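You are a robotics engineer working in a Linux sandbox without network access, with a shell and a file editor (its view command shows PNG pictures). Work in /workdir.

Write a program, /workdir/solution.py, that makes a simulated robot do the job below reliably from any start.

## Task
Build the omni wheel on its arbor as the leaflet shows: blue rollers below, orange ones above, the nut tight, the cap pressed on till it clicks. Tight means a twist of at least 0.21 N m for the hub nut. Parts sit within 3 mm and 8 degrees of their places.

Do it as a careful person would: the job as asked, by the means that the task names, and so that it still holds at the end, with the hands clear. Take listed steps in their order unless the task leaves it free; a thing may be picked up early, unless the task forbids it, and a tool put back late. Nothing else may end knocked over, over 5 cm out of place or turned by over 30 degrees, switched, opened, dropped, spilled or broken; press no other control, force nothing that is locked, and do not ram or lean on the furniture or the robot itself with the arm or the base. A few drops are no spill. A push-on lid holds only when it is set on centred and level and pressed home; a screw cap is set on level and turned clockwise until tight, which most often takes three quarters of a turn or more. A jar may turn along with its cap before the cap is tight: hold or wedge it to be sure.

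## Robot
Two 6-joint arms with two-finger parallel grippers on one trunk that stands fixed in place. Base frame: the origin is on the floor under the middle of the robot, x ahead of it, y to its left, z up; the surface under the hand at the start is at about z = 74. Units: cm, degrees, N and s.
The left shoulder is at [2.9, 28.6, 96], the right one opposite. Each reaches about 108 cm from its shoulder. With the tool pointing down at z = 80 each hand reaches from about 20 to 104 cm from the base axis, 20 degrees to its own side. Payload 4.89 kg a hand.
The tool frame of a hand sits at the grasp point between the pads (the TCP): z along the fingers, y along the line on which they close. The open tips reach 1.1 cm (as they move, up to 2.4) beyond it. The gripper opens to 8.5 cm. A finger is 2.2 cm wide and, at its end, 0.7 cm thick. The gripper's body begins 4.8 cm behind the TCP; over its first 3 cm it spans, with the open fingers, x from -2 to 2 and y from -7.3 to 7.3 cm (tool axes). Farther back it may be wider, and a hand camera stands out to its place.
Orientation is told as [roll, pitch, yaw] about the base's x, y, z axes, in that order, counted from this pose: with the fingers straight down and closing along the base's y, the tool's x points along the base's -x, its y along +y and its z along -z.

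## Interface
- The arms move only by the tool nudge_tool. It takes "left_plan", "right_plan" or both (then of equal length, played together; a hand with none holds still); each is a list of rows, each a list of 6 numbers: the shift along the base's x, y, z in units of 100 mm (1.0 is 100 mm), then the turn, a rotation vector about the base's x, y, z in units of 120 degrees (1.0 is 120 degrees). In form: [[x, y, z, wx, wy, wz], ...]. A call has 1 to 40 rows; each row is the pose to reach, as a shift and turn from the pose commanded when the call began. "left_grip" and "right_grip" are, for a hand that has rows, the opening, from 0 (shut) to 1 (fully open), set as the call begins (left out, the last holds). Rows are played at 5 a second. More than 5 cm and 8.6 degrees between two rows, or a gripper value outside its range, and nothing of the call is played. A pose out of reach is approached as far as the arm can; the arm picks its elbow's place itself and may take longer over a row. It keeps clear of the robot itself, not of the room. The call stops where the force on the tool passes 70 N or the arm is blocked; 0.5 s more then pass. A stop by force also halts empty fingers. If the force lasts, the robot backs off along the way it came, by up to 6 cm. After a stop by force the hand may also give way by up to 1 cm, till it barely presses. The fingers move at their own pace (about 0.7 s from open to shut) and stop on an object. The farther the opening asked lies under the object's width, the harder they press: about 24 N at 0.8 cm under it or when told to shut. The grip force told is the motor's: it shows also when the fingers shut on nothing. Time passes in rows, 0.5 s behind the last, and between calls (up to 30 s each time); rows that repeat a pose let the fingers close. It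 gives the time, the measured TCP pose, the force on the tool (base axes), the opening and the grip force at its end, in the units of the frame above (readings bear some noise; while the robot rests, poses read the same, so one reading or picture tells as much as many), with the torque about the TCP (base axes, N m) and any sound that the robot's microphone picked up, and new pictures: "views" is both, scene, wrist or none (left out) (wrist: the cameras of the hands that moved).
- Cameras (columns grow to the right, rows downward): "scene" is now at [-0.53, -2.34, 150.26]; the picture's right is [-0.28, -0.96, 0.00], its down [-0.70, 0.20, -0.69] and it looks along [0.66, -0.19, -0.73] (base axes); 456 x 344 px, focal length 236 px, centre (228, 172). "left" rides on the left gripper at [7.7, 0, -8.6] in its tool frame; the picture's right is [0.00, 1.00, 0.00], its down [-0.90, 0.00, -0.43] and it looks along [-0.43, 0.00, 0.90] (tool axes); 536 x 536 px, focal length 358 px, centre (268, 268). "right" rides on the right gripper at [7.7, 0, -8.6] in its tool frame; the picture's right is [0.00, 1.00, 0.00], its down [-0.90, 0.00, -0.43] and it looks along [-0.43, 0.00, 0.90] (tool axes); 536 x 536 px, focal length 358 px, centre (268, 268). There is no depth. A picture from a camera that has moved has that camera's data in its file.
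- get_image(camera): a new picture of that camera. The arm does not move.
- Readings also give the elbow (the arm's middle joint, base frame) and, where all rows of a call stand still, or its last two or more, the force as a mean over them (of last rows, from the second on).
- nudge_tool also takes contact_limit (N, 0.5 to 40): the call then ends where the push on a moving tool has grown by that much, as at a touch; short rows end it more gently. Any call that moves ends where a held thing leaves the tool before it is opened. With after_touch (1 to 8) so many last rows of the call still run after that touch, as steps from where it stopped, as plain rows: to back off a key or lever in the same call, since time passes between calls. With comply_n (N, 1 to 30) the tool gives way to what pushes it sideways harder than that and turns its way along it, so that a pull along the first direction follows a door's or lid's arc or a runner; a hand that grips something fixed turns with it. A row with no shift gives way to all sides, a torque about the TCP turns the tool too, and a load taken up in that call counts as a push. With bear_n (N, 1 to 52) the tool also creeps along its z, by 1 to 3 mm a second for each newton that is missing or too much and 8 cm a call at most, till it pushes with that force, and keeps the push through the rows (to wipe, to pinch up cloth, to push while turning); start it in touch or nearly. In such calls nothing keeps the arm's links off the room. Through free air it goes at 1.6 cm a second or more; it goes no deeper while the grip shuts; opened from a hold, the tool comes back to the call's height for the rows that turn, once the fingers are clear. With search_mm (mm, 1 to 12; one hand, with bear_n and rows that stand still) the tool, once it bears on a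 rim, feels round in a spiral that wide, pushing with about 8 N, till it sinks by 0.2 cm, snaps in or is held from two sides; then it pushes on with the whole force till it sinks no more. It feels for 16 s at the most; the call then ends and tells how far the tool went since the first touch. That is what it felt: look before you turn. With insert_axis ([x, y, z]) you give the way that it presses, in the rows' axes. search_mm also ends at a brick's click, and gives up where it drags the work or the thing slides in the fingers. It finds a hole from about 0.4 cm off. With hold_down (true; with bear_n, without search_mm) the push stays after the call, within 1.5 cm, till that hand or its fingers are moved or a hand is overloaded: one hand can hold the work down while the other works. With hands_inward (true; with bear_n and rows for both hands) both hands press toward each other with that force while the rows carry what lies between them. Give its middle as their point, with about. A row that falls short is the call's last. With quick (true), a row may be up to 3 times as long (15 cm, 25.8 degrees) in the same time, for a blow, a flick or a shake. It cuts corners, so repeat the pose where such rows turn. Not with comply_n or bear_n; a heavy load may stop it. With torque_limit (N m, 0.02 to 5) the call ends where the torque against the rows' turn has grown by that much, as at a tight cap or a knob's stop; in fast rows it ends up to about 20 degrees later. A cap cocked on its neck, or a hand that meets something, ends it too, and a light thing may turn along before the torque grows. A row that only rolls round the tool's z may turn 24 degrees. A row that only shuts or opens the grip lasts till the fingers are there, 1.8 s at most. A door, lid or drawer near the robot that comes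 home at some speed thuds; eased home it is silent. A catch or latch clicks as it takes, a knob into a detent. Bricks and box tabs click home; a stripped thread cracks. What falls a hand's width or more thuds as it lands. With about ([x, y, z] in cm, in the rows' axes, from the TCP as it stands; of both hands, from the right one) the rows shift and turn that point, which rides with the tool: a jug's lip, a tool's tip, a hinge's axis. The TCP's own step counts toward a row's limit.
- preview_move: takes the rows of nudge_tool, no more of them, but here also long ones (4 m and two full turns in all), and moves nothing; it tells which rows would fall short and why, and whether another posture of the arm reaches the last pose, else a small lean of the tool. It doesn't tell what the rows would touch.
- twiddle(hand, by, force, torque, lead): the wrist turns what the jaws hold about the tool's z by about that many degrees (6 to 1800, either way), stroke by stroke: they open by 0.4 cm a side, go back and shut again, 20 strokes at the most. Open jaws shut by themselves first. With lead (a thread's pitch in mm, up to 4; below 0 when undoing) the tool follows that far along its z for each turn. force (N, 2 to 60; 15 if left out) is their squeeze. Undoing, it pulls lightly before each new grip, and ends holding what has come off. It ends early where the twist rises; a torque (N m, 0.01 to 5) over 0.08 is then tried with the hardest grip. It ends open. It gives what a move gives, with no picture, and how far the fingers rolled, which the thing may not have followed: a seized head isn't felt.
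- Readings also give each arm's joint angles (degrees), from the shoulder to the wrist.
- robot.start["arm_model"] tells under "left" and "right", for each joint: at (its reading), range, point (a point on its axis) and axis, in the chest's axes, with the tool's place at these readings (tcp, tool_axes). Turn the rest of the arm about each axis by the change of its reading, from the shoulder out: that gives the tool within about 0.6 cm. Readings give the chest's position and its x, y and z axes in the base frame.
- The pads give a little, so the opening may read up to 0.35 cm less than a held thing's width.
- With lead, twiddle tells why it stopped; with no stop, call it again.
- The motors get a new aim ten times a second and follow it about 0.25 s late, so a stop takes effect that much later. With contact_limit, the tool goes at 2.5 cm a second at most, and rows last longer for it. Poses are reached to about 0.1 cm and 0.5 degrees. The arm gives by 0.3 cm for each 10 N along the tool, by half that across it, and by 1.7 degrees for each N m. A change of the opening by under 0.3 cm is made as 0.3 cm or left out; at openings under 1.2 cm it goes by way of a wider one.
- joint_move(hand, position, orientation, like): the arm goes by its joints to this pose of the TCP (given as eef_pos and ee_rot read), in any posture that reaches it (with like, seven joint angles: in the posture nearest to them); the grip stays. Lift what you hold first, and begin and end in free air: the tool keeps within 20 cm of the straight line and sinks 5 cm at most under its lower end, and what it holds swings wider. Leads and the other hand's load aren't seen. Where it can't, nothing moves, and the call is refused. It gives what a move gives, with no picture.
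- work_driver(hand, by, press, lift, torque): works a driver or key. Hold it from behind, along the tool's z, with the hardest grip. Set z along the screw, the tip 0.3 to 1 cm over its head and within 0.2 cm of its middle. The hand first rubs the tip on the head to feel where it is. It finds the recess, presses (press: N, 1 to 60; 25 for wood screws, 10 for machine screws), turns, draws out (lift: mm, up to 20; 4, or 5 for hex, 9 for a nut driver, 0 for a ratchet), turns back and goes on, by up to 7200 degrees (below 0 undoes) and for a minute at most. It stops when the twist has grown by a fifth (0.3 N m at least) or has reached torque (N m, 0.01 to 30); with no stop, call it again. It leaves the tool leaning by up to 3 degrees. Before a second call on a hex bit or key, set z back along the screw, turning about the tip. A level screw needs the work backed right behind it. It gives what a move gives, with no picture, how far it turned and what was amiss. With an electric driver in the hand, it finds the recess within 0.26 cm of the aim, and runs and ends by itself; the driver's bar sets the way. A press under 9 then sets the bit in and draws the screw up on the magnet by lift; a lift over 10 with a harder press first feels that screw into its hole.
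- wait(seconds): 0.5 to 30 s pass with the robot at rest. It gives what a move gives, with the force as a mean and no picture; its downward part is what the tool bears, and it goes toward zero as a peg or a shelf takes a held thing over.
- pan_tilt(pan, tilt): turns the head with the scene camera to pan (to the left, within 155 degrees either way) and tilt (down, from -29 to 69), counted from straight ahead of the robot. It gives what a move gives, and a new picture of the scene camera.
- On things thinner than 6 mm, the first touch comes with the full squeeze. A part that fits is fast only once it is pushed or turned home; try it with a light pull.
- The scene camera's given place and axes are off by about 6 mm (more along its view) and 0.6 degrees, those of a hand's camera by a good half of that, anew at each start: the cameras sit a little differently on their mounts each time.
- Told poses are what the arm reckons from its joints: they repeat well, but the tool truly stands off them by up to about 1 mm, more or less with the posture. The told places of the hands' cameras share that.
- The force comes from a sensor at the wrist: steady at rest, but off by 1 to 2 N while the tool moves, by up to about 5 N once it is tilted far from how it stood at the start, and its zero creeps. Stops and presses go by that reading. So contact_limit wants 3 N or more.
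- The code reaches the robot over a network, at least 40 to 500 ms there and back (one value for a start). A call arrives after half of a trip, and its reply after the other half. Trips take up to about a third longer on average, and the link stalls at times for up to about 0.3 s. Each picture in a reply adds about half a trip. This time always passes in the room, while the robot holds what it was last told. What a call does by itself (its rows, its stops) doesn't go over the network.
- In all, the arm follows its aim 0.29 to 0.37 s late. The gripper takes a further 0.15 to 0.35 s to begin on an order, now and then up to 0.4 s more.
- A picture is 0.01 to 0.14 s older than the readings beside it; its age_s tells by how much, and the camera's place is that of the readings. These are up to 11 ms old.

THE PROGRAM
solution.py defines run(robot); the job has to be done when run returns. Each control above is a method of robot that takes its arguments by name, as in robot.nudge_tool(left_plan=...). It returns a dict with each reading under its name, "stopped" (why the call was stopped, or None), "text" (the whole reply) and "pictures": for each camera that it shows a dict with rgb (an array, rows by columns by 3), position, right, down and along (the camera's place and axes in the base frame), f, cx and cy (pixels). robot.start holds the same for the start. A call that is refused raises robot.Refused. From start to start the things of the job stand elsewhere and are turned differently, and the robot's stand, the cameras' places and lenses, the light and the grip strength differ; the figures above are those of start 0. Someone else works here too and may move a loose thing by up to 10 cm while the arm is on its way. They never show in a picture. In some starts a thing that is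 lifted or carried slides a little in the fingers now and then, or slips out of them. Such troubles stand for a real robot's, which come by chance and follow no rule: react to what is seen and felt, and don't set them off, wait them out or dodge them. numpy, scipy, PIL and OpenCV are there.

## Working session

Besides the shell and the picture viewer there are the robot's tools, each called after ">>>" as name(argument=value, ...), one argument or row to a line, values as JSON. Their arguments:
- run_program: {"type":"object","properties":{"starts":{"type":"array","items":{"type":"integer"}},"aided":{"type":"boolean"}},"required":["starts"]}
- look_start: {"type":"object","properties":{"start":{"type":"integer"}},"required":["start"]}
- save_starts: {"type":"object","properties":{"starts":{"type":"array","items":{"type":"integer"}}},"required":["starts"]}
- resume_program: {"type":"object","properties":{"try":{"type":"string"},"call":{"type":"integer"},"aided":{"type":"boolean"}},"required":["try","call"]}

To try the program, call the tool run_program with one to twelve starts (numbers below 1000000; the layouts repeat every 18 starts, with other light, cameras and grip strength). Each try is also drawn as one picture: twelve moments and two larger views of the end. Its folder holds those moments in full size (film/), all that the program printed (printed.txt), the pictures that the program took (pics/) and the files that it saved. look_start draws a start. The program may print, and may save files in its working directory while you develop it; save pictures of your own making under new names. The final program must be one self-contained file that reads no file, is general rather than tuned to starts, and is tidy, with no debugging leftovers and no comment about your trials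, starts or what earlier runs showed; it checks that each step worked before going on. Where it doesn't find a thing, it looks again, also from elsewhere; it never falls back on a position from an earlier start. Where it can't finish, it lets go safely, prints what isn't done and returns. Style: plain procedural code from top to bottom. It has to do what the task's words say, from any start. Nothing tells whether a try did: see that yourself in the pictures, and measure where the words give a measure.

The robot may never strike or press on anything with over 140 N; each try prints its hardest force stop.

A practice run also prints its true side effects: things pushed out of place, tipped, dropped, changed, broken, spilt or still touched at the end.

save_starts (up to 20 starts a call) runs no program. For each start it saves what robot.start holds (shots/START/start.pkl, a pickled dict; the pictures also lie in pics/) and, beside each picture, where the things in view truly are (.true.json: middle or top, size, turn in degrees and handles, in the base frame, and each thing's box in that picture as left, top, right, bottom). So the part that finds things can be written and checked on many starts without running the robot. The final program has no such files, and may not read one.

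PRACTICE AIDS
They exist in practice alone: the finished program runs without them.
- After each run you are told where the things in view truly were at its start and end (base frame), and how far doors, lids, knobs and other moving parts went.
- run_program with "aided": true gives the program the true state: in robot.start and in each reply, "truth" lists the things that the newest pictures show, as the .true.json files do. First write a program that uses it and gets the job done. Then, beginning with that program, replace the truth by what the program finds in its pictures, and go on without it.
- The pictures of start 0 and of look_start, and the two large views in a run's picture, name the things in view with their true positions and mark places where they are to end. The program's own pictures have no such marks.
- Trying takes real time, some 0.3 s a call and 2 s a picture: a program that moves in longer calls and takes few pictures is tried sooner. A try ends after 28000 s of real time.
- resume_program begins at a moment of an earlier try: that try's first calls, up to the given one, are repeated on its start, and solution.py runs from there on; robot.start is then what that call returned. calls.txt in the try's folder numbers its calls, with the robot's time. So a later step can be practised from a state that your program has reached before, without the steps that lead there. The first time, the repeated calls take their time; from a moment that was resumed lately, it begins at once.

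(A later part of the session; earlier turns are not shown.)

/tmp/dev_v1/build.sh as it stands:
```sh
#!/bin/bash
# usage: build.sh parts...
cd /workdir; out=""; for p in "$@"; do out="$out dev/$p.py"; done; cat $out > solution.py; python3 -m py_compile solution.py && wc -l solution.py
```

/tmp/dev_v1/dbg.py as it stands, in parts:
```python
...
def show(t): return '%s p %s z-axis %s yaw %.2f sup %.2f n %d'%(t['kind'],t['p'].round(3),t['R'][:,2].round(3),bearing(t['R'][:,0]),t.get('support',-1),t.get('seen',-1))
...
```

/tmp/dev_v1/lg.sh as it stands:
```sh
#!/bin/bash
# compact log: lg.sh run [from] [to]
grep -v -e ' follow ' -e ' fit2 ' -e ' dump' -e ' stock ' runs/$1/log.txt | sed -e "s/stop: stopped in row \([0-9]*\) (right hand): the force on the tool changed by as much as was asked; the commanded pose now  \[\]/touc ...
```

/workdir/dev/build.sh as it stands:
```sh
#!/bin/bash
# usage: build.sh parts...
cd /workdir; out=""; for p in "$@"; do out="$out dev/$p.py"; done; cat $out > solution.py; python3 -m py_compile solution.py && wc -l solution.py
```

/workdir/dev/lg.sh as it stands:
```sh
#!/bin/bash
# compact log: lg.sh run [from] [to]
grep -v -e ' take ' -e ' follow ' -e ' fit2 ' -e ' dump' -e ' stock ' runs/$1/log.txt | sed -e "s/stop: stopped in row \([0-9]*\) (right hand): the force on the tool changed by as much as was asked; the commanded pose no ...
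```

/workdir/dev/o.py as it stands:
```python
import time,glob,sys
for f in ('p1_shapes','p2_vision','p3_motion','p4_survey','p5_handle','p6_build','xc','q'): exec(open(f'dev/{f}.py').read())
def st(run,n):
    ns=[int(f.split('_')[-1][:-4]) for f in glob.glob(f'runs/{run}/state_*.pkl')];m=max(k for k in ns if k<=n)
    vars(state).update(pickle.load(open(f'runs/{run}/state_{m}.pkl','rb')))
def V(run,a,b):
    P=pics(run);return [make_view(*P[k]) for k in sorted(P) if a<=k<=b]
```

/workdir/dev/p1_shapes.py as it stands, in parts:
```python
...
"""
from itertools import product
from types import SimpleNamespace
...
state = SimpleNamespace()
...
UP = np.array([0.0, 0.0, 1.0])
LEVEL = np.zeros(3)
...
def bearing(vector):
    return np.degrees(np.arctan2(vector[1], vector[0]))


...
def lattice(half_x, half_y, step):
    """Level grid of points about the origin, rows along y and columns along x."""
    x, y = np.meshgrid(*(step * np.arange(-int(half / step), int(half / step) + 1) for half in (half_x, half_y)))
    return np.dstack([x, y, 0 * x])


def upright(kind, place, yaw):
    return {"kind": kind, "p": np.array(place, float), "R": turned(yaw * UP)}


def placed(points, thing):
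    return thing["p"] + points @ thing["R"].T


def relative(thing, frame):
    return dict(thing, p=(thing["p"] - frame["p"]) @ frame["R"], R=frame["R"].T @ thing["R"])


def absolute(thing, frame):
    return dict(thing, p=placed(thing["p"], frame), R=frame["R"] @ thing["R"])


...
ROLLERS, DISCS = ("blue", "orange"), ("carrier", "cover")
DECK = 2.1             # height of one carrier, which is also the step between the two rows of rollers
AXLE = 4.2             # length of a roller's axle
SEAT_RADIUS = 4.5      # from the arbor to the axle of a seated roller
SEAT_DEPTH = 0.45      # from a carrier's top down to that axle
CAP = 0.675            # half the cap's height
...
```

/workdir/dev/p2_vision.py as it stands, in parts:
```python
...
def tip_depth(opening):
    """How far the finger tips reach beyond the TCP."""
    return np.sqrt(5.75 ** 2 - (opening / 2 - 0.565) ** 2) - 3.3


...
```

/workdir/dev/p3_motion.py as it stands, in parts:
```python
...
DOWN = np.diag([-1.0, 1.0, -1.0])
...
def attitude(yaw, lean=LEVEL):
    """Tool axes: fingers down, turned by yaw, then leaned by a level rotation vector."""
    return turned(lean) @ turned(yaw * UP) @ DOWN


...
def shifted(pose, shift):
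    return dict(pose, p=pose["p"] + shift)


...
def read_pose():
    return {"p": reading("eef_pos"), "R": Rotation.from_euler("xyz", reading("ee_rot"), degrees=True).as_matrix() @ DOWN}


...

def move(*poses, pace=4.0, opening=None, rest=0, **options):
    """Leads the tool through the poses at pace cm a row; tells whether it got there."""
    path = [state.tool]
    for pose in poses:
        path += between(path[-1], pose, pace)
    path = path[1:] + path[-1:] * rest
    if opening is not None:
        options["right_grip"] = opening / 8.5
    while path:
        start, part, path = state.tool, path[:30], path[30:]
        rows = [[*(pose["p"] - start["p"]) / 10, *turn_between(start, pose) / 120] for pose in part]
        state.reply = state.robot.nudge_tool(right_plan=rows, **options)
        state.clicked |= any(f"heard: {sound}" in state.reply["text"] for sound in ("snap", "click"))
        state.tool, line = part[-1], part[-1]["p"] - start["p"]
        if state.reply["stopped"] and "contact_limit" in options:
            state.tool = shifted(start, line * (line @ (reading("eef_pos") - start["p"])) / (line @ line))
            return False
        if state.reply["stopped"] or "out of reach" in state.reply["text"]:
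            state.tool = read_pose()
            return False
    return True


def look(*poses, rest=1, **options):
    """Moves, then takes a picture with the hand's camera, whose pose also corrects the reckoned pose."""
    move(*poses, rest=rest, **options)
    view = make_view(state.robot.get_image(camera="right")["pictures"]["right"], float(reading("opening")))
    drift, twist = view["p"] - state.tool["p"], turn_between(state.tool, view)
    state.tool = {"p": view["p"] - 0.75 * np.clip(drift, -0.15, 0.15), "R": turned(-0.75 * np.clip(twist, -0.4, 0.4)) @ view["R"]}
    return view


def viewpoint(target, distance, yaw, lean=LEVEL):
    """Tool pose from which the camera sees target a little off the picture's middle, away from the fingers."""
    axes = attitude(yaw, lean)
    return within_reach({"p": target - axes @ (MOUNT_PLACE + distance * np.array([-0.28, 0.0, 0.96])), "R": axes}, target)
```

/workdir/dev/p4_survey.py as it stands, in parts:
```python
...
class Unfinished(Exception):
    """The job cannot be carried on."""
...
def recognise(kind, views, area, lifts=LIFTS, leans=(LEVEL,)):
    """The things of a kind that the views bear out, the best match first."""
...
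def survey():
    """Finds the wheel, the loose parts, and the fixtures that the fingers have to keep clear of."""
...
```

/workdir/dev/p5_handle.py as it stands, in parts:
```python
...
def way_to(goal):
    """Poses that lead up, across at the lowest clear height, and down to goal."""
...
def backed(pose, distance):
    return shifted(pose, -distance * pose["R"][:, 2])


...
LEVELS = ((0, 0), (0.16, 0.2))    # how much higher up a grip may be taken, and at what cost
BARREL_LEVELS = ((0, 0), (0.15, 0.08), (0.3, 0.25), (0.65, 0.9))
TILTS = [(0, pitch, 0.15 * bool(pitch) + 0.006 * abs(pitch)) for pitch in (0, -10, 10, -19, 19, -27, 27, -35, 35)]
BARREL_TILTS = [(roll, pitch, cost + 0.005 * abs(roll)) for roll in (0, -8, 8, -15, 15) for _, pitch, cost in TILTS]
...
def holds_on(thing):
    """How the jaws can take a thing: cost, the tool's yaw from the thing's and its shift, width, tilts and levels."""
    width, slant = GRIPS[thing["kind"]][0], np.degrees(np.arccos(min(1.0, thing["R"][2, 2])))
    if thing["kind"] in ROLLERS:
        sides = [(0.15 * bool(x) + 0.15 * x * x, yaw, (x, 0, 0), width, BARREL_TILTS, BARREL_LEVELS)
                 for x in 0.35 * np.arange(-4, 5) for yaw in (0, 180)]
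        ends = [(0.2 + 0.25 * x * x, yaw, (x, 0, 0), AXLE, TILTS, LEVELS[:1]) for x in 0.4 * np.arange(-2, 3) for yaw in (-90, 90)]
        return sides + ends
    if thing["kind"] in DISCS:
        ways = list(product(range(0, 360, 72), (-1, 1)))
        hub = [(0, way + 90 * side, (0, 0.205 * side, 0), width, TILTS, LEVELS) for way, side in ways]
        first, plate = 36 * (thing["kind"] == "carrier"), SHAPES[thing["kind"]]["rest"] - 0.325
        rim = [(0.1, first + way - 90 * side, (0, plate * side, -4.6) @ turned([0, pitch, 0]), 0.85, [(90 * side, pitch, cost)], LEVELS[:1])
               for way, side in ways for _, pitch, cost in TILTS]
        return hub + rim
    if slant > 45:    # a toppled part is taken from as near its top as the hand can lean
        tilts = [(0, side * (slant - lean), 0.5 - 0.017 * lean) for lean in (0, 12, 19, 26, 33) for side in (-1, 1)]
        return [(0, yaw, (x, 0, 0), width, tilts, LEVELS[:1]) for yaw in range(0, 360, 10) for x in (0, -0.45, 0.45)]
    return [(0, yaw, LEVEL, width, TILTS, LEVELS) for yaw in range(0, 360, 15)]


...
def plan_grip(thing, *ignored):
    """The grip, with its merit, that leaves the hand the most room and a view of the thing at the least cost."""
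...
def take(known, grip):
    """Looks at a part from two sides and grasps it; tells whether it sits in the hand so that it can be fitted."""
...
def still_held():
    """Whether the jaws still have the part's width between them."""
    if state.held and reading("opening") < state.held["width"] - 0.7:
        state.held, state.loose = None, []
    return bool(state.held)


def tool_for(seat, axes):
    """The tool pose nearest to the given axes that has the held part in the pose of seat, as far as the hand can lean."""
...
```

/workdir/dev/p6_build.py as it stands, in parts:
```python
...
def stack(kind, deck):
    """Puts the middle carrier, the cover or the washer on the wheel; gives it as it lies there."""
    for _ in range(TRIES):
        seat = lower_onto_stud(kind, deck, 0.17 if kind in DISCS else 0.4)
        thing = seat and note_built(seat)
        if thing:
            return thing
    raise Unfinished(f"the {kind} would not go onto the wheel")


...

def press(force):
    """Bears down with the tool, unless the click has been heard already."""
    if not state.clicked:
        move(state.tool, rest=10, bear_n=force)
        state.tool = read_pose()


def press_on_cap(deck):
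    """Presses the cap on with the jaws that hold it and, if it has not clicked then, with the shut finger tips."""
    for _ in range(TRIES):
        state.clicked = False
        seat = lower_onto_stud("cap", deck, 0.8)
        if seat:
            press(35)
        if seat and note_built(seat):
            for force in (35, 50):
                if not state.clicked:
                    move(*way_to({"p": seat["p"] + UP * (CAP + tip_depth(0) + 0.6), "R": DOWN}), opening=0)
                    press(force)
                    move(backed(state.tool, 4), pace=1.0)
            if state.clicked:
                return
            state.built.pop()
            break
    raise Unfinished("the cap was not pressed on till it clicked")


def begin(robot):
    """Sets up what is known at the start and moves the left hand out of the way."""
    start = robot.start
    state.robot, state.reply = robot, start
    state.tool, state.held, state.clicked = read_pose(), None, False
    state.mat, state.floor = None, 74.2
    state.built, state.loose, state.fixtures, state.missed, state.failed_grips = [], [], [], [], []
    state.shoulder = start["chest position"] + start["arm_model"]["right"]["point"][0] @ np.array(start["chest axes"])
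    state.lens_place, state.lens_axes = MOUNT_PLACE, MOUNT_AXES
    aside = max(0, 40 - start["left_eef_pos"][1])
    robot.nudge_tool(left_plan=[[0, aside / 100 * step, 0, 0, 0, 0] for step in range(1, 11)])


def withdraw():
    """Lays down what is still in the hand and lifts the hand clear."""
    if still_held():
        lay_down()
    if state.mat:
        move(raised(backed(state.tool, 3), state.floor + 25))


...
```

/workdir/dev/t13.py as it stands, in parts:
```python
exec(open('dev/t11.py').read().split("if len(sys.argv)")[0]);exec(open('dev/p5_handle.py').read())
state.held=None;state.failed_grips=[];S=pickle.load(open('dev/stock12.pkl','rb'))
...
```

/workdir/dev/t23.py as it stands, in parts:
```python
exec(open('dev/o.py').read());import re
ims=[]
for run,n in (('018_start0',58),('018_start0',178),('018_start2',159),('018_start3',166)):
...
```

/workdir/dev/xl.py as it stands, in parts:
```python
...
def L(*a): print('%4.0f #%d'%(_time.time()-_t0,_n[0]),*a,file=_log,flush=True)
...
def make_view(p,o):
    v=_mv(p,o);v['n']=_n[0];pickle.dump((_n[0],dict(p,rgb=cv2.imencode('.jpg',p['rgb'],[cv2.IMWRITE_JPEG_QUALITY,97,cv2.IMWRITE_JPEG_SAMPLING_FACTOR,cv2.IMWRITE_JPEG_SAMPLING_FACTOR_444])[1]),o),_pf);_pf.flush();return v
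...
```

View /workdir/view/a.png

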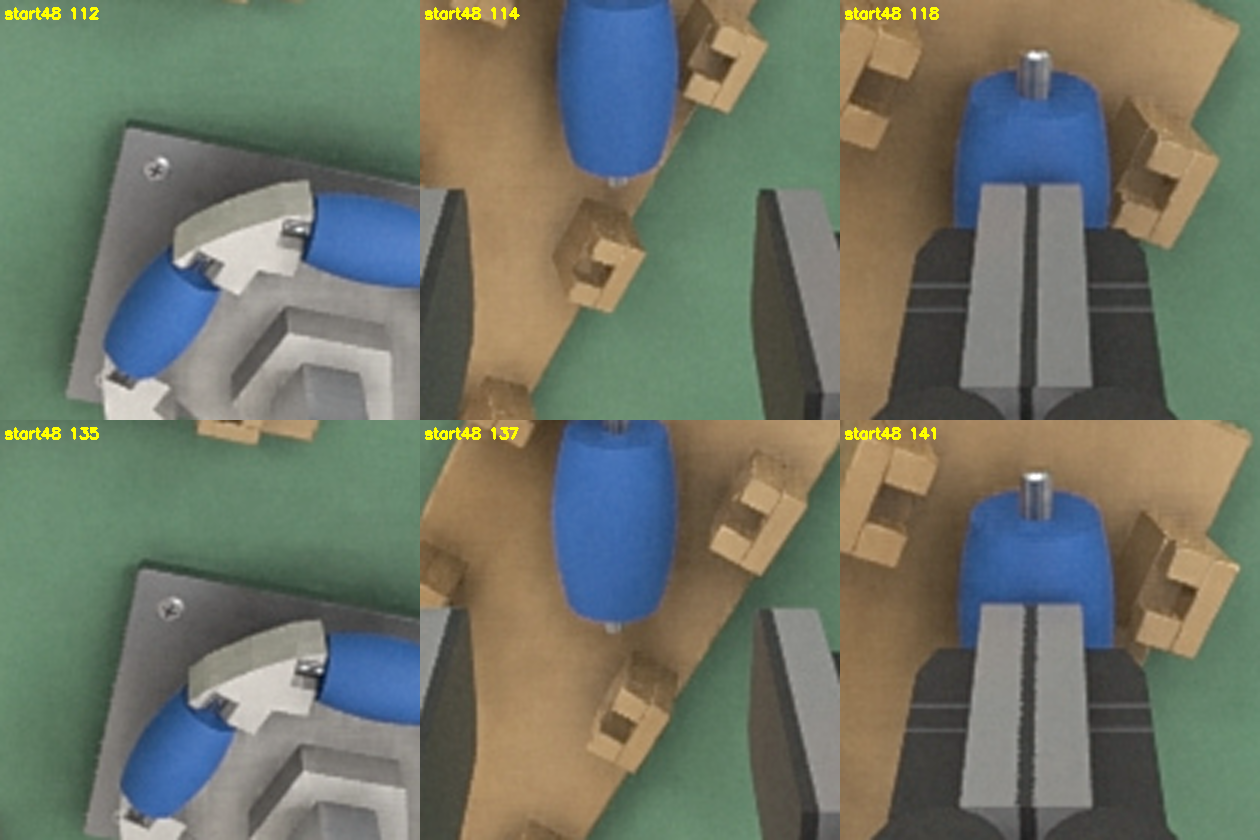

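```bash
cd /workdir; grep -h "grasp .*held\b" runs/0{16,17,18,19,22}_*/log.txt 2>/dev/null | python3 -c "
import sys,re
for l in sys.stdin:
    m=re.search(r'grasp (\w+).* m(\S+) c(\S+) open +(\S+) held (\w+)',l)
    if m and float(m[2])<-0.1: print(m[1],m[2],m[3],m[4],m[5],end=' | ')
"; echo; W=190 dev/lg.sh 022_start46 318 327; echo; W=190 dev/lg.sh 022_start47 31 41;  echo; W=190 dev/lg.sh 022_start49 78 116; echo;  W=190 dev/lg.sh 022_start41 243 252
```

```text
False -1.00 0.00 3.21 None | False -1.01 0.01 3.24 None | True -0.15 0.31 3.92 carrier | True -0.15 0.21 3.92 cover | False -0.20 0.01 4.75 None | False -0.45 0.01 4.84 None | True -0.20 0.01 3.12 washer | True -0.25 0.35 3.92 carrier | True -0.16 0.31 3.92 carrier | True -0.59 0.18 1.75 cap | True -1.02 0.02 3.91 cover | True -0.25 0.32 1.96 blue | True -0.37 0.42 3.16 washer | True -0.25 0.36 3.92 carrier | True -0.55 0.82 1.88 orange | True -0.25 0.35 3.91 carrier | True -0.38 0.59 1.94 orange | True -0.16 0.29 1.96 orange | True -0.28 0.41 1.72 orange | True -0.12 0.40 1.96 orange | True -0.47 0.61 3.92 carrier | True -0.16 0.25 3.92 cover | False -1.01 0.01 3.4 None | True -0.76 0.79 4.22 orange | True -0.20 0.53 1.97 blue | True -0.15 0.31 3.93 carrier | False -0.86 1.00 3.41 None | False -1.01 1.00 3.41 None | False -1.07 0.07 3.41 None | False -1.21 0.21 5.61 None | False -1.32 0.07 3.44 None | False -1.34 1.00 3.41 None | False -1.34 0.34 3.44 None | False -1.34 0.34 3.35 None | False -1.37 0.37 5.61 None | False -1.50 0.25 5.61 None | False -1.57 0.07 3.35 None | False -1.59 0.34 3.44 None | True -0.16 0.31 3.93 carrier | True -0.13 0.21 1.8 cap | True -0.25 0.36 3.93 carrier | True -0.55 0.82 1.89 orange | True -0.25 0.35 3.92 carrier | True -0.43 0.59 1.91 orange | True -0.22 0.32 0.64 cover | 
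1480 #319 grasp True [70.2 -14.82 76.98] yaw -90 lean [0. 0.] o2.6 m0.37 c0.13 open 1.8 held cap [-0.06 -0.06 2.18] ax [-0.002 0.006 -1. ] yaw 90.2 s0.57 n35
1488 #321 outline [0.4 -0.4]
1488 #321 carry cover [80.53 -14.35 81.92] ax [-0.002 -0.003 1. ] yaw 37.0 s0.77 n340 d [0.045 -0.004 0.003] 1.57
1496 #323 touch11 F [-0.3, -0.8, 0.4] T [0.06, -0.05, 0.0] o 1.8
1496 #323 height 0.10 lat [-0.1 -0.03]
1506 #324 * nudge_tool {'bear_n': 35} stop: None ['heard: snap'] F [-6.7, -5.6, 35.4] T [-0.07, 0.19, -0.03] o 1.75
1506 #324 ["right joints allow a turn about the tool's z of: [160.0, -180.0]", 'heard: snap']
1513 #325 * nudge_tool {'right_grip': 0.2882352941176471} stop: None ['heard: pop'] F [-0.2, -0.5, -0.5] T [0.05, -0.03, 0.0] o 2.45

 90 #40 grasp False [86.01 -3.04 77.14] yaw 11 lean [-0. 0.] o3.4 m0.50 c0.00 open 3.4 held None

 193 #80 grasp True [68.6 12.24 77.29] yaw -42 lean [-11. 10.] o2.8 m0.22 c0.26 open 1.92 held blue [-0.01 0. 2.09] ax [1. 0.004 0.001] yaw 0.2 s0.89 n46
 200 #82 outline [0. -7.9 0.4 -10. ]
 200 #82 carry None d None None
 213 #84 touch20 F [0.5, 0.3, 0.1] T [-0.04, 0.07, 0.04] o 1.92
 216 #86 LAY DOWN
 233 #94 grasp True [87.79 -4. 77.21] yaw -0 lean [-0. 0.] o3.4 m0.50 c0.00 open 1.92 held blue [-0.03 -0.02 1.95] ax [0.999 0.037 0. ] yaw 2.1 s0.59 n46
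 239 #96 outline [0.4 0.6 0. -0.5]
 239 #96 carry arbor [80.54 -14.57 78.33] ax [-0. 0. 1.] yaw 35.6 s0.92 n159 d [0.032 -0.023 -0.001] -0.22
 246 #98 touch15 F [0.2, 0.0, 0.4] T [-0.06, 0.05, 0.07] o 1.92
 246 #98 height 0.43 lat [0.04 -0.02]
 255 #101 touch15 F [1.3, 1.3, 0.0] T [-0.17, 0.18, 0.05] o 1.92
 255 #101 height 0.60 lat [0.03 0.11]
 262 #104 touch13 F [0.6, 1.4, 1.1] T [-0.2, 0.1, 0.03] o 1.92
 262 #104 height 0.60 lat [0.07 -0.2 ]
 270 #107 touch12 F [0.8, 0.8, 1.2] T [-0.13, 0.13, 0.07] o 1.92
 270 #107 height 0.74 lat [0.05 0.44]
 277 #110 touch13 F [0.8, 1.5, 1.9] T [-0.14, 0.12, 0.06] o 1.92
 277 #110 height 0.65 lat [0.05 -0.41]
 289 #113 touch20 F [1.0, -0.5, 0.4] T [0.06, 0.12, 0.02] o 1.92
 292 #115 LAY DOWN

 637 #243 grasp True [61.13 -17.28 77.63] yaw 0 lean [-2. 1.] o4.8 m0.50 c0.00 open 3.39 held washer [-0.08 0.03 1.93] ax [0.005 -0.004 -1. ] yaw -179.9 s0.69 n71
 645 #245 outline [-1.7 0.7]
 645 #245 carry cover [80.54 -24.23 81.96] ax [-0.004 -0.003 1. ] yaw 35.7 s0.98 n335 d [0.024 -0.002 -0. ] 0.01
 657 #247 stop: stopped in row 9 (right hand): the force on the tool changed by as much as was asked; the commanded pose now l [] F [0.2, 0.2, -0.1] T [-0.06, -0.11, -0.01] o 3.39
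 657 #247 height 2.00 lat [0.02 -0.09]
 657 #247 height 2.00 lat [0.02 -0.09]
 799 #248 * nudge_tool {'bear_n': 10, 'search_mm': 4, 'insert_axis': [0, 0, -1]} stop: None [] F [1.8, -6.1, 5.9] T [-0.17, -0.2, 0.01] o 3.39
 799 #248 ["right joints allow a turn about the tool's z of: [170.0, -180.0]", 'the right tool went since the first touch: [-0.01, 0.12, 0.03]']
 799 #248 height 0.06 lat [0.1 -0.02]
 813 #250 stop: stopped in row 2 (right hand): the force on the tool changed by as much as was asked; the commanded pose now l [] F [1.0, -2.1, 1.1] T [-0.1, -0.14, 0.02] o 3.39
 813 #250 height 0.11 lat [0.05 -0.03]
```

```bash
cd /workdir; grep -oh "heard: [a-z ,]*" runs/*/log.txt | sort | uniq -c; grep -l "heard: pop" runs/*/log.txt; grep -A8 "bear_n': 35" runs/022_start46/log.txt | cut -c1-200; tail -12 runs/022_start46/calls.txt | cut -c1-260; for r in runs/019_* runs/022_*; do echo $r $(grep "bear_n': 35" $r/log.txt | sed 's/.*stop: //' | cut -c1-90); done
```

```text
      2 heard: pop
     68 heard: snap
     21 heard: thud
runs/019_start35/log.txt
runs/022_start46/log.txt
1506 #324   * nudge_tool {'bear_n': 35} stop: None ['heard: snap'] F [-6.7, -5.6, 35.4] T [-0.07, 0.19, -0.03] o 1.75
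1506 #324      ["right joints allow a turn about the tool's z of: [160.0, -180.0]", 'heard: snap']
1513 #325   * nudge_tool {'right_grip': 0.2882352941176471} stop: None ['heard: pop'] F [-0.2, -0.5, -0.5] T [0.05, -0.03, 0.0] o 2.45
1530 #332 SEATED cap [ 80.48 -14.36  84.1 ] ax [-0.028  0.03   0.999] yaw 37.1 s0.73 n124 [-0.04  0.02  0.05]
322 894.5 s nudge_tool
323 897.6 s nudge_tool
324 900.6 s nudge_tool
325 903.5 s nudge_tool
326 905.8 s nudge_tool
327 910.9 s nudge_tool
328 911.1 s get_image
329 915.6 s nudge_tool
330 915.8 s get_image
331 920.3 s nudge_tool
332 920.5 s get_image
333 921.7 s nudge_tool
runs/019_start28
runs/019_start29 None ['heard: snap'] F [-3.1, -1.5, 34.0] T [-0.02, 0.0, 0.02] o 1.76
runs/019_start35 None ['heard: snap'] F [-6.4, -3.6, 34.6] T [0.08, 0.07, 0.0] o 1.76
runs/019_start36 None ['heard: snap'] F [-6.4, -6.3, 35.4] T [0.05, 0.25, 0.04] o 1.76
runs/019_start37
runs/019_start38 None ['heard: snap'] F [-5.3, -2.6, 33.8] T [0.0, 0.17, 0.06] o 1.79
runs/019_start39
runs/019_start40 None ['heard: snap'] F [-5.5, -2.8, 34.0] T [-0.14, 0.18, 0.04] o 1.76
runs/019_start42 None ['heard: snap'] F [-5.1, 0.0, 33.8] T [-0.19, 0.13, 0.03] o 1.75
runs/019_start43 None ['heard: snap'] F [-4.9, -3.3, 34.2] T [0.03, 0.2, 0.01] o 1.73
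runs/019_start44 None ['heard: snap'] F [-5.1, -1.4, 34.9] T [-0.12, 0.26, 0.04] o 1.7
runs/019_start45
runs/022_start41 None ['heard: snap'] F [-5.2, -5.4, 35.1] T [-0.08, 0.1, 0.04] o 1.76
runs/022_start46 None ['heard: snap'] F [-6.7, -5.6, 35.4] T [-0.07, 0.19, -0.03] o 1.75
runs/022_start47 None ['heard: snap'] F [-3.9, -0.1, 36.0] T [-0.28, 0.26, 0.06] o 1.75
runs/022_start48
runs/022_start49 None ['heard: snap'] F [-5.5, -3.4, 34.4] T [0.0, 0.22, 0.02] o 1.77
runs/022_start50 None ['heard: snap'] F [-5.8, -0.4, 34.2] T [-0.03, 0.23, 0.04] o 1.76
runs/022_start51 None ['heard: snap'] F [-5.4, -2.5, 32.0] T [0.01, 0.03, 0.06] o 1.76
runs/022_start52 None ['heard: snap'] F [-7.5, -2.9, 33.8] T [-0.17, 0.0, 0.0] o 1.75
runs/022_start53 None ['heard: snap'] F [-4.6, -3.0, 34.4] T [0.03, 0.36, -0.01] o 1.77
runs/022_start54 None ['heard: snap'] F [-5.3, -2.8, 33.6] T [-0.06, 0.25, 0.04] o 1.77
runs/022_start55 None ['heard: snap'] F [-5.4, -0.7, 35.0] T [-0.13, 0.21, 0.05] o 1.76
runs/022_start56 None ['heard: snap'] F [-5.6, -2.8, 35.7] T [-0.03, 0.35, 0.02] o 1.8
```

```bash
cd /workdir; cat > dev/t28.py <<'E'
exec(open('dev/o.py').read());cv2.setNumThreads(1)
st('022_start48',112);state.loose=[];state.failed_grips=[]
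for f in state.fixtures: print(show(f))
BARREL_LEVELS=BARREL_LEVELS[:3]
def fits(t,pts):
    x,y,z=((pts-t['p'])@t['R']).T;r=np.hypot(y,z)
    return not np.any((np.abs(x)<1.5)&(r<0.97-0.2*(x/1.5)**2)|(np.abs(x)<2.1)&(r<0.2))
rack=min((f for f in state.fixtures if f['kind']=='rack'),key=lambda f:abs(f['p'][1]+28))
dense=np.vstack([lattice(.45,.7,.05).reshape(-1,3)+[x,y,z] for x in(-2.1,2.1) for y in 4.4*np.arange(-2,3) for z in (1.5,)]);dense=placed(dense,rack)
t=upright('blue',[69.7,-25.05,75.79],117.7)
print('case',[ (s,round(plan_grip(shifted(t,s*t['R'][:,1]))['merit'],2),fits(shifted(t,s*t['R'][:,1]),dense)) for s in (-1.8,-1.2,-.6,0,.6,1.2,1.8)])
rng=np.random.default_rng(0);n=0;bad=0;t0=time.time();res=[]
while n<150:
    t=absolute(upright('blue',[rng.uniform(-2.7,2.7),rng.uniform(-6.6,6.6),1.5],rng.uniform(0,180)),rack)
    if not fits(t,dense): continue
    n+=1;m=plan_grip(t)['merit'];res.append(m)
    if m<-0.3:
        out=[]
        for sg in (-1,1):
            for s in (.45,.9,1.35,1.8):
                u=shifted(t,sg*s*t['R'][:,1])
                if not fits(u,dense): break
                out.append((sg*s,round(plan_grip(u)['merit'],2)))
        r=relative(t,rack);print(r['p'][:2].round(1),round(bearing(r['R'][:,0])),'m %.2f'%m,out,flush=True)
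print(np.percentile(res,[5,10,20,30,50]).round(2),time.time()-t0)
E
python3 dev/t28.py 2>&1 | sed 's/np.float64//g'
```

```text
foot p [ 80.59  -19.394  74.292] x [1. 0. 0.] z [0. 0. 1.] yaw 0.0 sup -1.00 n -1 sc -1.00
stand p [ 61.063 -12.346  74.292] x [1. 0. 0.] z [0. 0. 1.] yaw 0.0 sup -1.00 n -1 sc -1.00
rack p [69.074 -5.818 74.251] x [ 1.    -0.002 -0.004] z [ 0.004 -0.002  1.   ] yaw -0.1 sup 0.83 n 1805 sc 0.96
rack p [ 69.101 -32.842  74.216] x [ 1.    -0.001  0.002] z [-0.002 -0.003  1.   ] yaw -0.1 sup 0.81 n 1791 sc 0.90
case [(-1.8, (0.3), False), (-1.2, (0.1), False), (-0.6, (-1.02), False), (0, (-1.02), True), (0.6, (-0.94), True), (1.2, (-0.0), False), (1.8, (-0.01), False)]
[-0.   0.4] 141 m -0.66 []
[-1.9  6.2] 160 m -1.01 [(-0.45, (-0.23))]
[ 0.3 -3.2] 44 m -0.81 [(0.45, (-0.33))]
[-0.1  6.3] 140 m -0.34 [(-0.45, (-0.51)), (-0.9, (-0.54)), (-1.35, (-0.93)), (0.45, (-0.55)), (0.9, (-0.81))]
[-0.6  5.4] 101 m -0.31 [(-0.45, (-0.41)), (-0.9, (-0.64))]
[ 0.4 -6.5] 139 m -0.67 [(-0.45, (-1.01)), (-0.9, (-0.44))]
[-1.7  2.3] 35 m -0.30 []
[ 0.4 -5.4] 70 m -0.55 [(0.45, (-0.6)), (0.9, (-1.03))]
[ 1.1 -2.3] 32 m -0.93 [(-0.45, (-1.01))]
[ 0.3 -6.4] 128 m -0.40 [(-0.45, (-0.43)), (-0.9, (-0.59)), (0.45, (-0.32)), (0.9, (-0.52)), (1.35, (-0.96))]
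[ 0.7 -1.1] 111 m -0.43 [(0.45, (-0.43)), (0.9, (-0.51))]
[-0.7  1. ] 101 m -0.31 [(-0.45, (-0.26)), (-0.9, (-0.15))]
[ 0.3 -1.5] 112 m -0.35 [(-0.45, (-0.31)), (0.45, (-0.39)), (0.9, (-0.1))]
[0.2 1.5] 110 m -0.78 [(0.45, (-0.4)), (0.9, (-0.4))]
[-0.7  2.8] 42 m -0.94 [(-0.45, (-0.71)), (-0.9, (-0.27)), (-1.35, (-0.39)), (-1.8, (-0.88))]
[-0.1 -4.9] 66 m -1.03 [(-0.45, (-0.56))]
[0.4 1.9] 36 m -0.41 [(-0.45, (-0.55)), (0.45, (-0.28)), (0.9, (-0.32)), (1.35, (-0.41))]
[-0.2 -2.3] 132 m -0.44 [(-0.45, (-0.49)), (-0.9, (-1.02)), (-1.35, (-0.33)), (0.45, (-0.85)), (0.9, (-0.55))]
[ 1.9 -2.3] 28 m -0.40 []
[ 0.5 -1.9] 133 m -0.51 [(-0.45, (-1.01)), (0.45, (-0.37)), (0.9, (-0.47)), (1.35, (-0.98)), (1.8, (-0.25))]
[-0.8 -6.4] 167 m -0.47 [(0.45, (-0.25)), (0.9, (-0.17))]
[-0.1  0.6] 53 m -0.62 [(-0.45, (-0.14))]
[ 1.4 -2.3] 154 m -1.01 [(-0.45, (-1.01))]
[ 0.7 -3.3] 38 m -0.74 [(0.45, (-0.49)), (0.9, (-0.33)), (1.35, (-0.32)), (1.8, (-0.5))]
[-0.1  1.1] 139 m -0.70 []
[ 0.3 -4.3] 70 m -0.39 [(0.45, (-0.09))]
[1.1 2.4] 138 m -0.79 []
[ 0.7 -5.6] 139 m -1.02 [(0.45, (-0.76)), (0.9, (-0.38)), (1.35, (-0.43)), (1.8, (-0.98))]
[ 0.3 -5. ] 116 m -1.03 [(0.45, (-0.96))]
[0.3 3.6] 128 m -0.37 [(0.45, (-0.89))]
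[-0.9  2.1] 168 m -0.34 [(-0.45, (-0.19)), (0.45, (-0.16))]
[ 1.  -1.8] 164 m -0.32 [(0.45, (-0.39))]
[-0.6 -6.4] 149 m -0.53 [(0.45, (-0.97)), (0.9, (-1.01))]
[-0.  -0.8] 108 m -1.03 [(-0.45, (-1.03)), (0.45, (-0.82))]
[-0.2 -5.2] 53 m -0.63 [(-0.45, (-0.84))]
[ 0.6 -5.5] 115 m -0.93 [(0.45, (-0.9)), (0.9, (-0.46))]
[-0.  -2.2] 63 m -0.30 [(-0.45, (-0.26)), (-0.9, (-0.24)), (0.45, (-0.22)), (0.9, (-0.21))]
[ 0.2 -5.7] 63 m -1.01 [(0.45, (-1.02)), (0.9, (-1.02))]
[1.5 2.6] 149 m -1.01 [(0.45, (-1.01))]
[ 0.5 -5.2] 107 m -0.96 [(0.45, (-0.9)), (0.9, (-0.9))]
[-0.9  2.2] 162 m -0.41 [(0.45, (-0.33))]
[-0.3 -1.2] 106 m -0.80 [(-0.45, (-0.49)), (-0.9, (-0.47))]
[-0.4  2.4] 51 m -0.31 [(-0.45, (-0.24)), (-0.9, (-0.73)), (-1.35, (-1.02)), (0.45, (-0.38))]
[1.  6.5] 16 m -0.40 [(-0.45, (-0.34)), (0.45, (-0.63))]
[-0.3 -5.9] 58 m -1.02 [(-0.45, (-0.52)), (0.45, (-1.02))]
[-0.7  5.3] 116 m -1.03 [(-0.45, (-1.03)), (-0.9, (-0.96))]
[-0.5  5.6] 124 m -1.02 [(-0.45, (-0.91)), (-0.9, (-0.28))]
[-0.6  5.6] 122 m -1.02 [(-0.45, (-0.91)), (-0.9, (-0.72))]
[-0.2 -3.4] 130 m -1.02 []
[ 0.5 -1.9] 20 m -0.51 [(-0.45, (-0.27)), (-0.9, (-0.26))]
[-0.7  5.8] 116 m -0.34 [(-0.45, (-0.34)), (-0.9, (-0.36)), (-1.35, (-0.19))]
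[ 0.  -3.3] 59 m -1.02 [(-0.45, (-1.02))]
[-0.  -6.2] 73 m -0.30 [(-0.45, (-0.08)), (-0.9, (-0.03)), (0.45, (-0.22)), (0.9, (-0.13))]
[-0.   4.7] 122 m -0.33 []
[-0.9 -5.8] 32 m -0.97 [(-0.45, (-0.45)), (-0.9, (-0.39))]
[-0.4 -6.2] 39 m -0.46 [(-0.45, (-0.32)), (-0.9, (-0.36)), (-1.35, (-0.49)), (-1.8, (-0.92)), (0.45, (-1.02))]
[-2.6  6.5] 53 m -0.57 []
[0.7 1. ] 64 m -1.03 [(0.45, (-0.94)), (0.9, (-0.86))]
[0.2 0.9] 75 m -0.87 [(-0.45, (-0.88)), (0.45, (-0.89))]
[-0.7 -2. ] 47 m -0.63 [(0.45, (-0.52))]
[ 0.2 -2.2] 55 m -0.31 [(-0.45, (-0.32)), (-0.9, (-0.34)), (0.45, (-0.39)), (0.9, (-0.43)), (1.35, (-0.39))]
[-1.6 -2. ] 30 m -1.01 []
[ 0.8 -2.1] 29 m -0.73 [(-0.45, (-0.87))]
[-0.2  6.5] 29 m -0.36 [(0.45, (-0.31)), (0.9, (-0.35))]
[-0.3 -0.8] 41 m -0.69 []
[ 0.5 -0.9] 108 m -0.95 [(0.45, (-0.89)), (0.9, (-0.84))]
[ 0.2 -5.9] 119 m -0.53 [(-0.45, (-0.73)), (0.45, (-0.42))]
[-0.2  1.9] 120 m -0.37 [(-0.45, (-0.24)), (0.45, (-0.34)), (0.9, (-0.25))]
[-1.02 -1.01 -0.69 -0.43 -0.28] 162.22884368896484
```

```bash
cd /workdir; for r in runs/019_* runs/022_*; do grep -A12 "held cap" $r/log.txt | grep height | awk '{printf "%s ",$4}'; echo -n "| "; done; echo
python3 - <<'E'
s=open('dev/p5_handle.py').read()
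s=s.replace('''BARREL_LEVELS = ((0, 0), (0.15, 0.08), (0.3, 0.25), (0.65, 0.9))
''','''BARREL_LEVELS = ((0, 0), (0.15, 0.08), (0.3, 0.25))
FACE_LEVELS = ((0.85, 0), (1.0, 0.05))    # on a barrel's end faces, over the axle and over the forks of a rack
''')
s=s.replace('''        return sides + ends
''','''        return sides + ends + [(0.3, yaw, LEVEL, BARREL, TILTS[:5], FACE_LEVELS) for yaw in (-90, 90)]
''')
open('dev/p5_handle.py','w').write(s)
s=open('dev/p1_shapes.py').read()
s=s.replace('''AXLE = 4.2             # length of a roller's axle
''','''BARREL = 3.0           # length of a roller's barrel
AXLE = 4.2             # length of its axle
''')
open('dev/p1_shapes.py','w').write(s)
s=open('dev/p3_motion.py').read()
s=s.replace('''        state.reply = state.robot.nudge_tool(right_plan=rows, **options)
        state.clicked |= any(f"heard: {sound}" in state.reply["text"] for sound in ("snap", "click"))
''','''        state.reply = listen(state.robot.nudge_tool(right_plan=rows, **options))
''')
s=s.replace('''def move(*poses''','''def listen(reply):
    """Notes from the sounds in a reply whether the cap has clicked on or popped off again; gives the reply."""
    for sound in re.findall(r"snap|click|pop", " ".join(re.findall(r"heard:.*", reply["text"]))):
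        state.clicked = sound != "pop"
    return reply


def move(*poses''')
s=s.replace('''make_view(state.robot.get_image(camera="right")["pictures"]''','''make_view(listen(state.robot.get_image(camera="right"))["pictures"]''')
open('dev/p3_motion.py','w').write(s)
s=open('dev/p1_shapes.py').read()
s=s.replace('from itertools import product','import re\nfrom itertools import product')
open('dev/p1_shapes.py','w').write(s)
s=open('dev/p6_build.py').read()
a=s.index('def press(force)');b=s.index('def begin(')
s=s[:a]+'''def press_on_cap(deck):
    """Sets the cap on the stud and presses it with the shut finger tips, which cannot pull it off again, till it clicks."""
    state.clicked = False
    cap = stack("cap", deck)
    for force in (35, 42, 50):
        move(*way_to({"p": cap["p"] + UP * (CAP + tip_depth(0) + 0.6), "R": DOWN}), opening=0)
        move(state.tool, rest=10, bear_n=force)
        state.tool = read_pose()
        move(backed(state.tool, 4), pace=1.0)
        if state.clicked:
            return
    state.built.pop()
    raise Unfinished("the cap did not click")


'''+s[b:]
s=s.replace('"""Puts the middle carrier, the cover or the washer on the wheel; gives it as it lies there."""','"""Puts the middle carrier, the cover, the washer or the cap on the wheel; gives it as it lies there."""')
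open('dev/p6_build.py','w').write(s)
E
sed -i 's/^BARREL_LEVELS=.*//' dev/t28.py; cat dev/x8.py
```

```text
| 0.46 | 0.45 | 0.13 | | 0.04 | | 0.09 | 0.11 | 0.11 | 0.08 | | 0.52 | 0.10 | 0.46 | | 0.16 | 0.05 | 0.09 | 0.14 | 0.07 | 0.15 | 0.09 | 0.08 | 

def run(robot):
    begin(robot);robot=state.robot;rng=np.random.default_rng(int(abs(robot.start['right_eef_pos'][1])*100))
    survey()
    def get(kind):
        for i in range(6):
            ok=pick_up(kind);L('PICK',kind,i,ok)
            if ok: return True
            if still_held(): lay_down()
        return False
    def truth(kind):
        L('TRUTH',[(u['name'],u['centre'],u.get('tilt'),u.get('yaw')) for u in robot.r.get_image(camera='right').get('truth',[]) if kind in u['name']])
    stack('carrier',state.wheel);kind='cover'
    try:
        get(kind)
        for i in range(6):
            lay=state.wheel['p']*[1,1,0]+state.floor*UP+heading(rng.uniform(0,360))*rng.uniform(4.5,8)
            hi=within_reach({'p':lay+UP*14.5,'R':attitude(lean_and_yaw(state.tool['R'])[1])},lay+UP*14)
            move(*way_to(hi));d=heading(rng.uniform(0,360))*0.1
            move(shifted(hi,d),shifted(hi,2*d),shifted(hi,3*d),opening=8.5,pace=2);state.held=None;state.loose=[]
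            L('DROPPED',kind,(lay-state.wheel['p']).round(1));move(shifted(state.tool,8*UP),rest=5);truth(kind)
            if not get(kind): L('GAVE UP',kind);break
            L('RECOVERED',kind)
    except Unfinished as e: L('UNFINISHED',e)
    withdraw()
```

```bash
cd /workdir; cat > dev/x10.py <<'E'

def run(robot):
    begin(robot);robot=state.robot;rng=np.random.default_rng(int(abs(robot.start['right_eef_pos'][1])*100))
    survey()
    racks=[f for f in state.fixtures if f['kind']=='rack']
    def truth(at):
        T=[u for u in robot.r.get_image(camera='right').get('truth',[]) if 'roller' in u['name'] and 'rack' not in u['name']]
        u=min(T,key=lambda u:np.linalg.norm((u['centre']-at)[:2]))
        L('TRUTH',u['name'],u['centre'],u.get('tilt'),u.get('yaw'));return np.array(u['centre'])
    def get(at):
        for i in range(5):
            if not state.loose:
                views=[look(*way_to(viewpoint(at,30,y)),opening=8.5) for y in (0,70,-70)]
                area=dict(state.mat,p=at*[1,1,0]+state.floor*UP,half=(8,8))
                state.loose=recognise('blue',views,area)+recognise('orange',views,area)
            if not state.loose: L('NONE');continue
            t=min(state.loose,key=lambda t:np.linalg.norm((t['p']-at)[:2]))
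            take(t,plan_grip(t))
            if state.held:
                move(shifted(state.tool,5*UP));L('PICK',i,still_held(),'width',state.held and state.held['width'])
                if still_held(): return True
        return False
    try:
        first=max((t for t in state.loose if t['kind'] in ROLLERS),key=lambda t:t['p'][2]*(abs(t['p'][0]-racks[0]['p'][0])<3))
        get(first['p'])
        for i in range(8):
            lay=placed(np.array([rng.uniform(-1.2,1.2),rng.uniform(-7,7),0]),racks[rng.integers(2)])
            hi=tool_for(upright('blue',lay+3.3*UP,0),attitude(0));hi=dict(hi,R=attitude(rng.uniform(-90,90)));hi['p']=lay+3.3*UP-hi['R']@state.held['p']
            move(*way_to(hi));move(state.tool,opening=6,rest=6);state.held=None;state.loose=[]
            move(viewpoint(lay,30,0),rest=5);at=truth(lay);L('DROPPED',relative(upright('blue',at,0),min(racks,key=lambda r:abs(r['p'][1]-at[1])))['p'].round(1))
            if not get(at): L('GAVE UP');break
    except Unfinished as e: L('UNFINISHED',e)
    withdraw()
E
dev/build.sh p1_shapes p2_vision p3_motion p4_survey p5_handle p6_build xc xl x10; (timeout 400 python3 dev/t28.py 2>&1 | sed 's/np.float64//g' | tail -12)
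```

```text
1318 solution.py
foot p [ 80.59  -19.394  74.292] x [1. 0. 0.] z [0. 0. 1.] yaw 0.0 sup -1.00 n -1 sc -1.00
stand p [ 61.063 -12.346  74.292] x [1. 0. 0.] z [0. 0. 1.] yaw 0.0 sup -1.00 n -1 sc -1.00
rack p [69.074 -5.818 74.251] x [ 1.    -0.002 -0.004] z [ 0.004 -0.002  1.   ] yaw -0.1 sup 0.83 n 1805 sc 0.96
rack p [ 69.101 -32.842  74.216] x [ 1.    -0.001  0.002] z [-0.002 -0.003  1.   ] yaw -0.1 sup 0.81 n 1791 sc 0.90
case [(-1.8, (0.3), False), (-1.2, (0.1), False), (-0.6, (-0.1), False), (0, (-0.16), True), (0.6, (-0.16), True), (1.2, (-0.0), False), (1.8, (-0.01), False)]
[-0.23 -0.22 -0.22 -0.21 -0.14] 41.87371754646301
```

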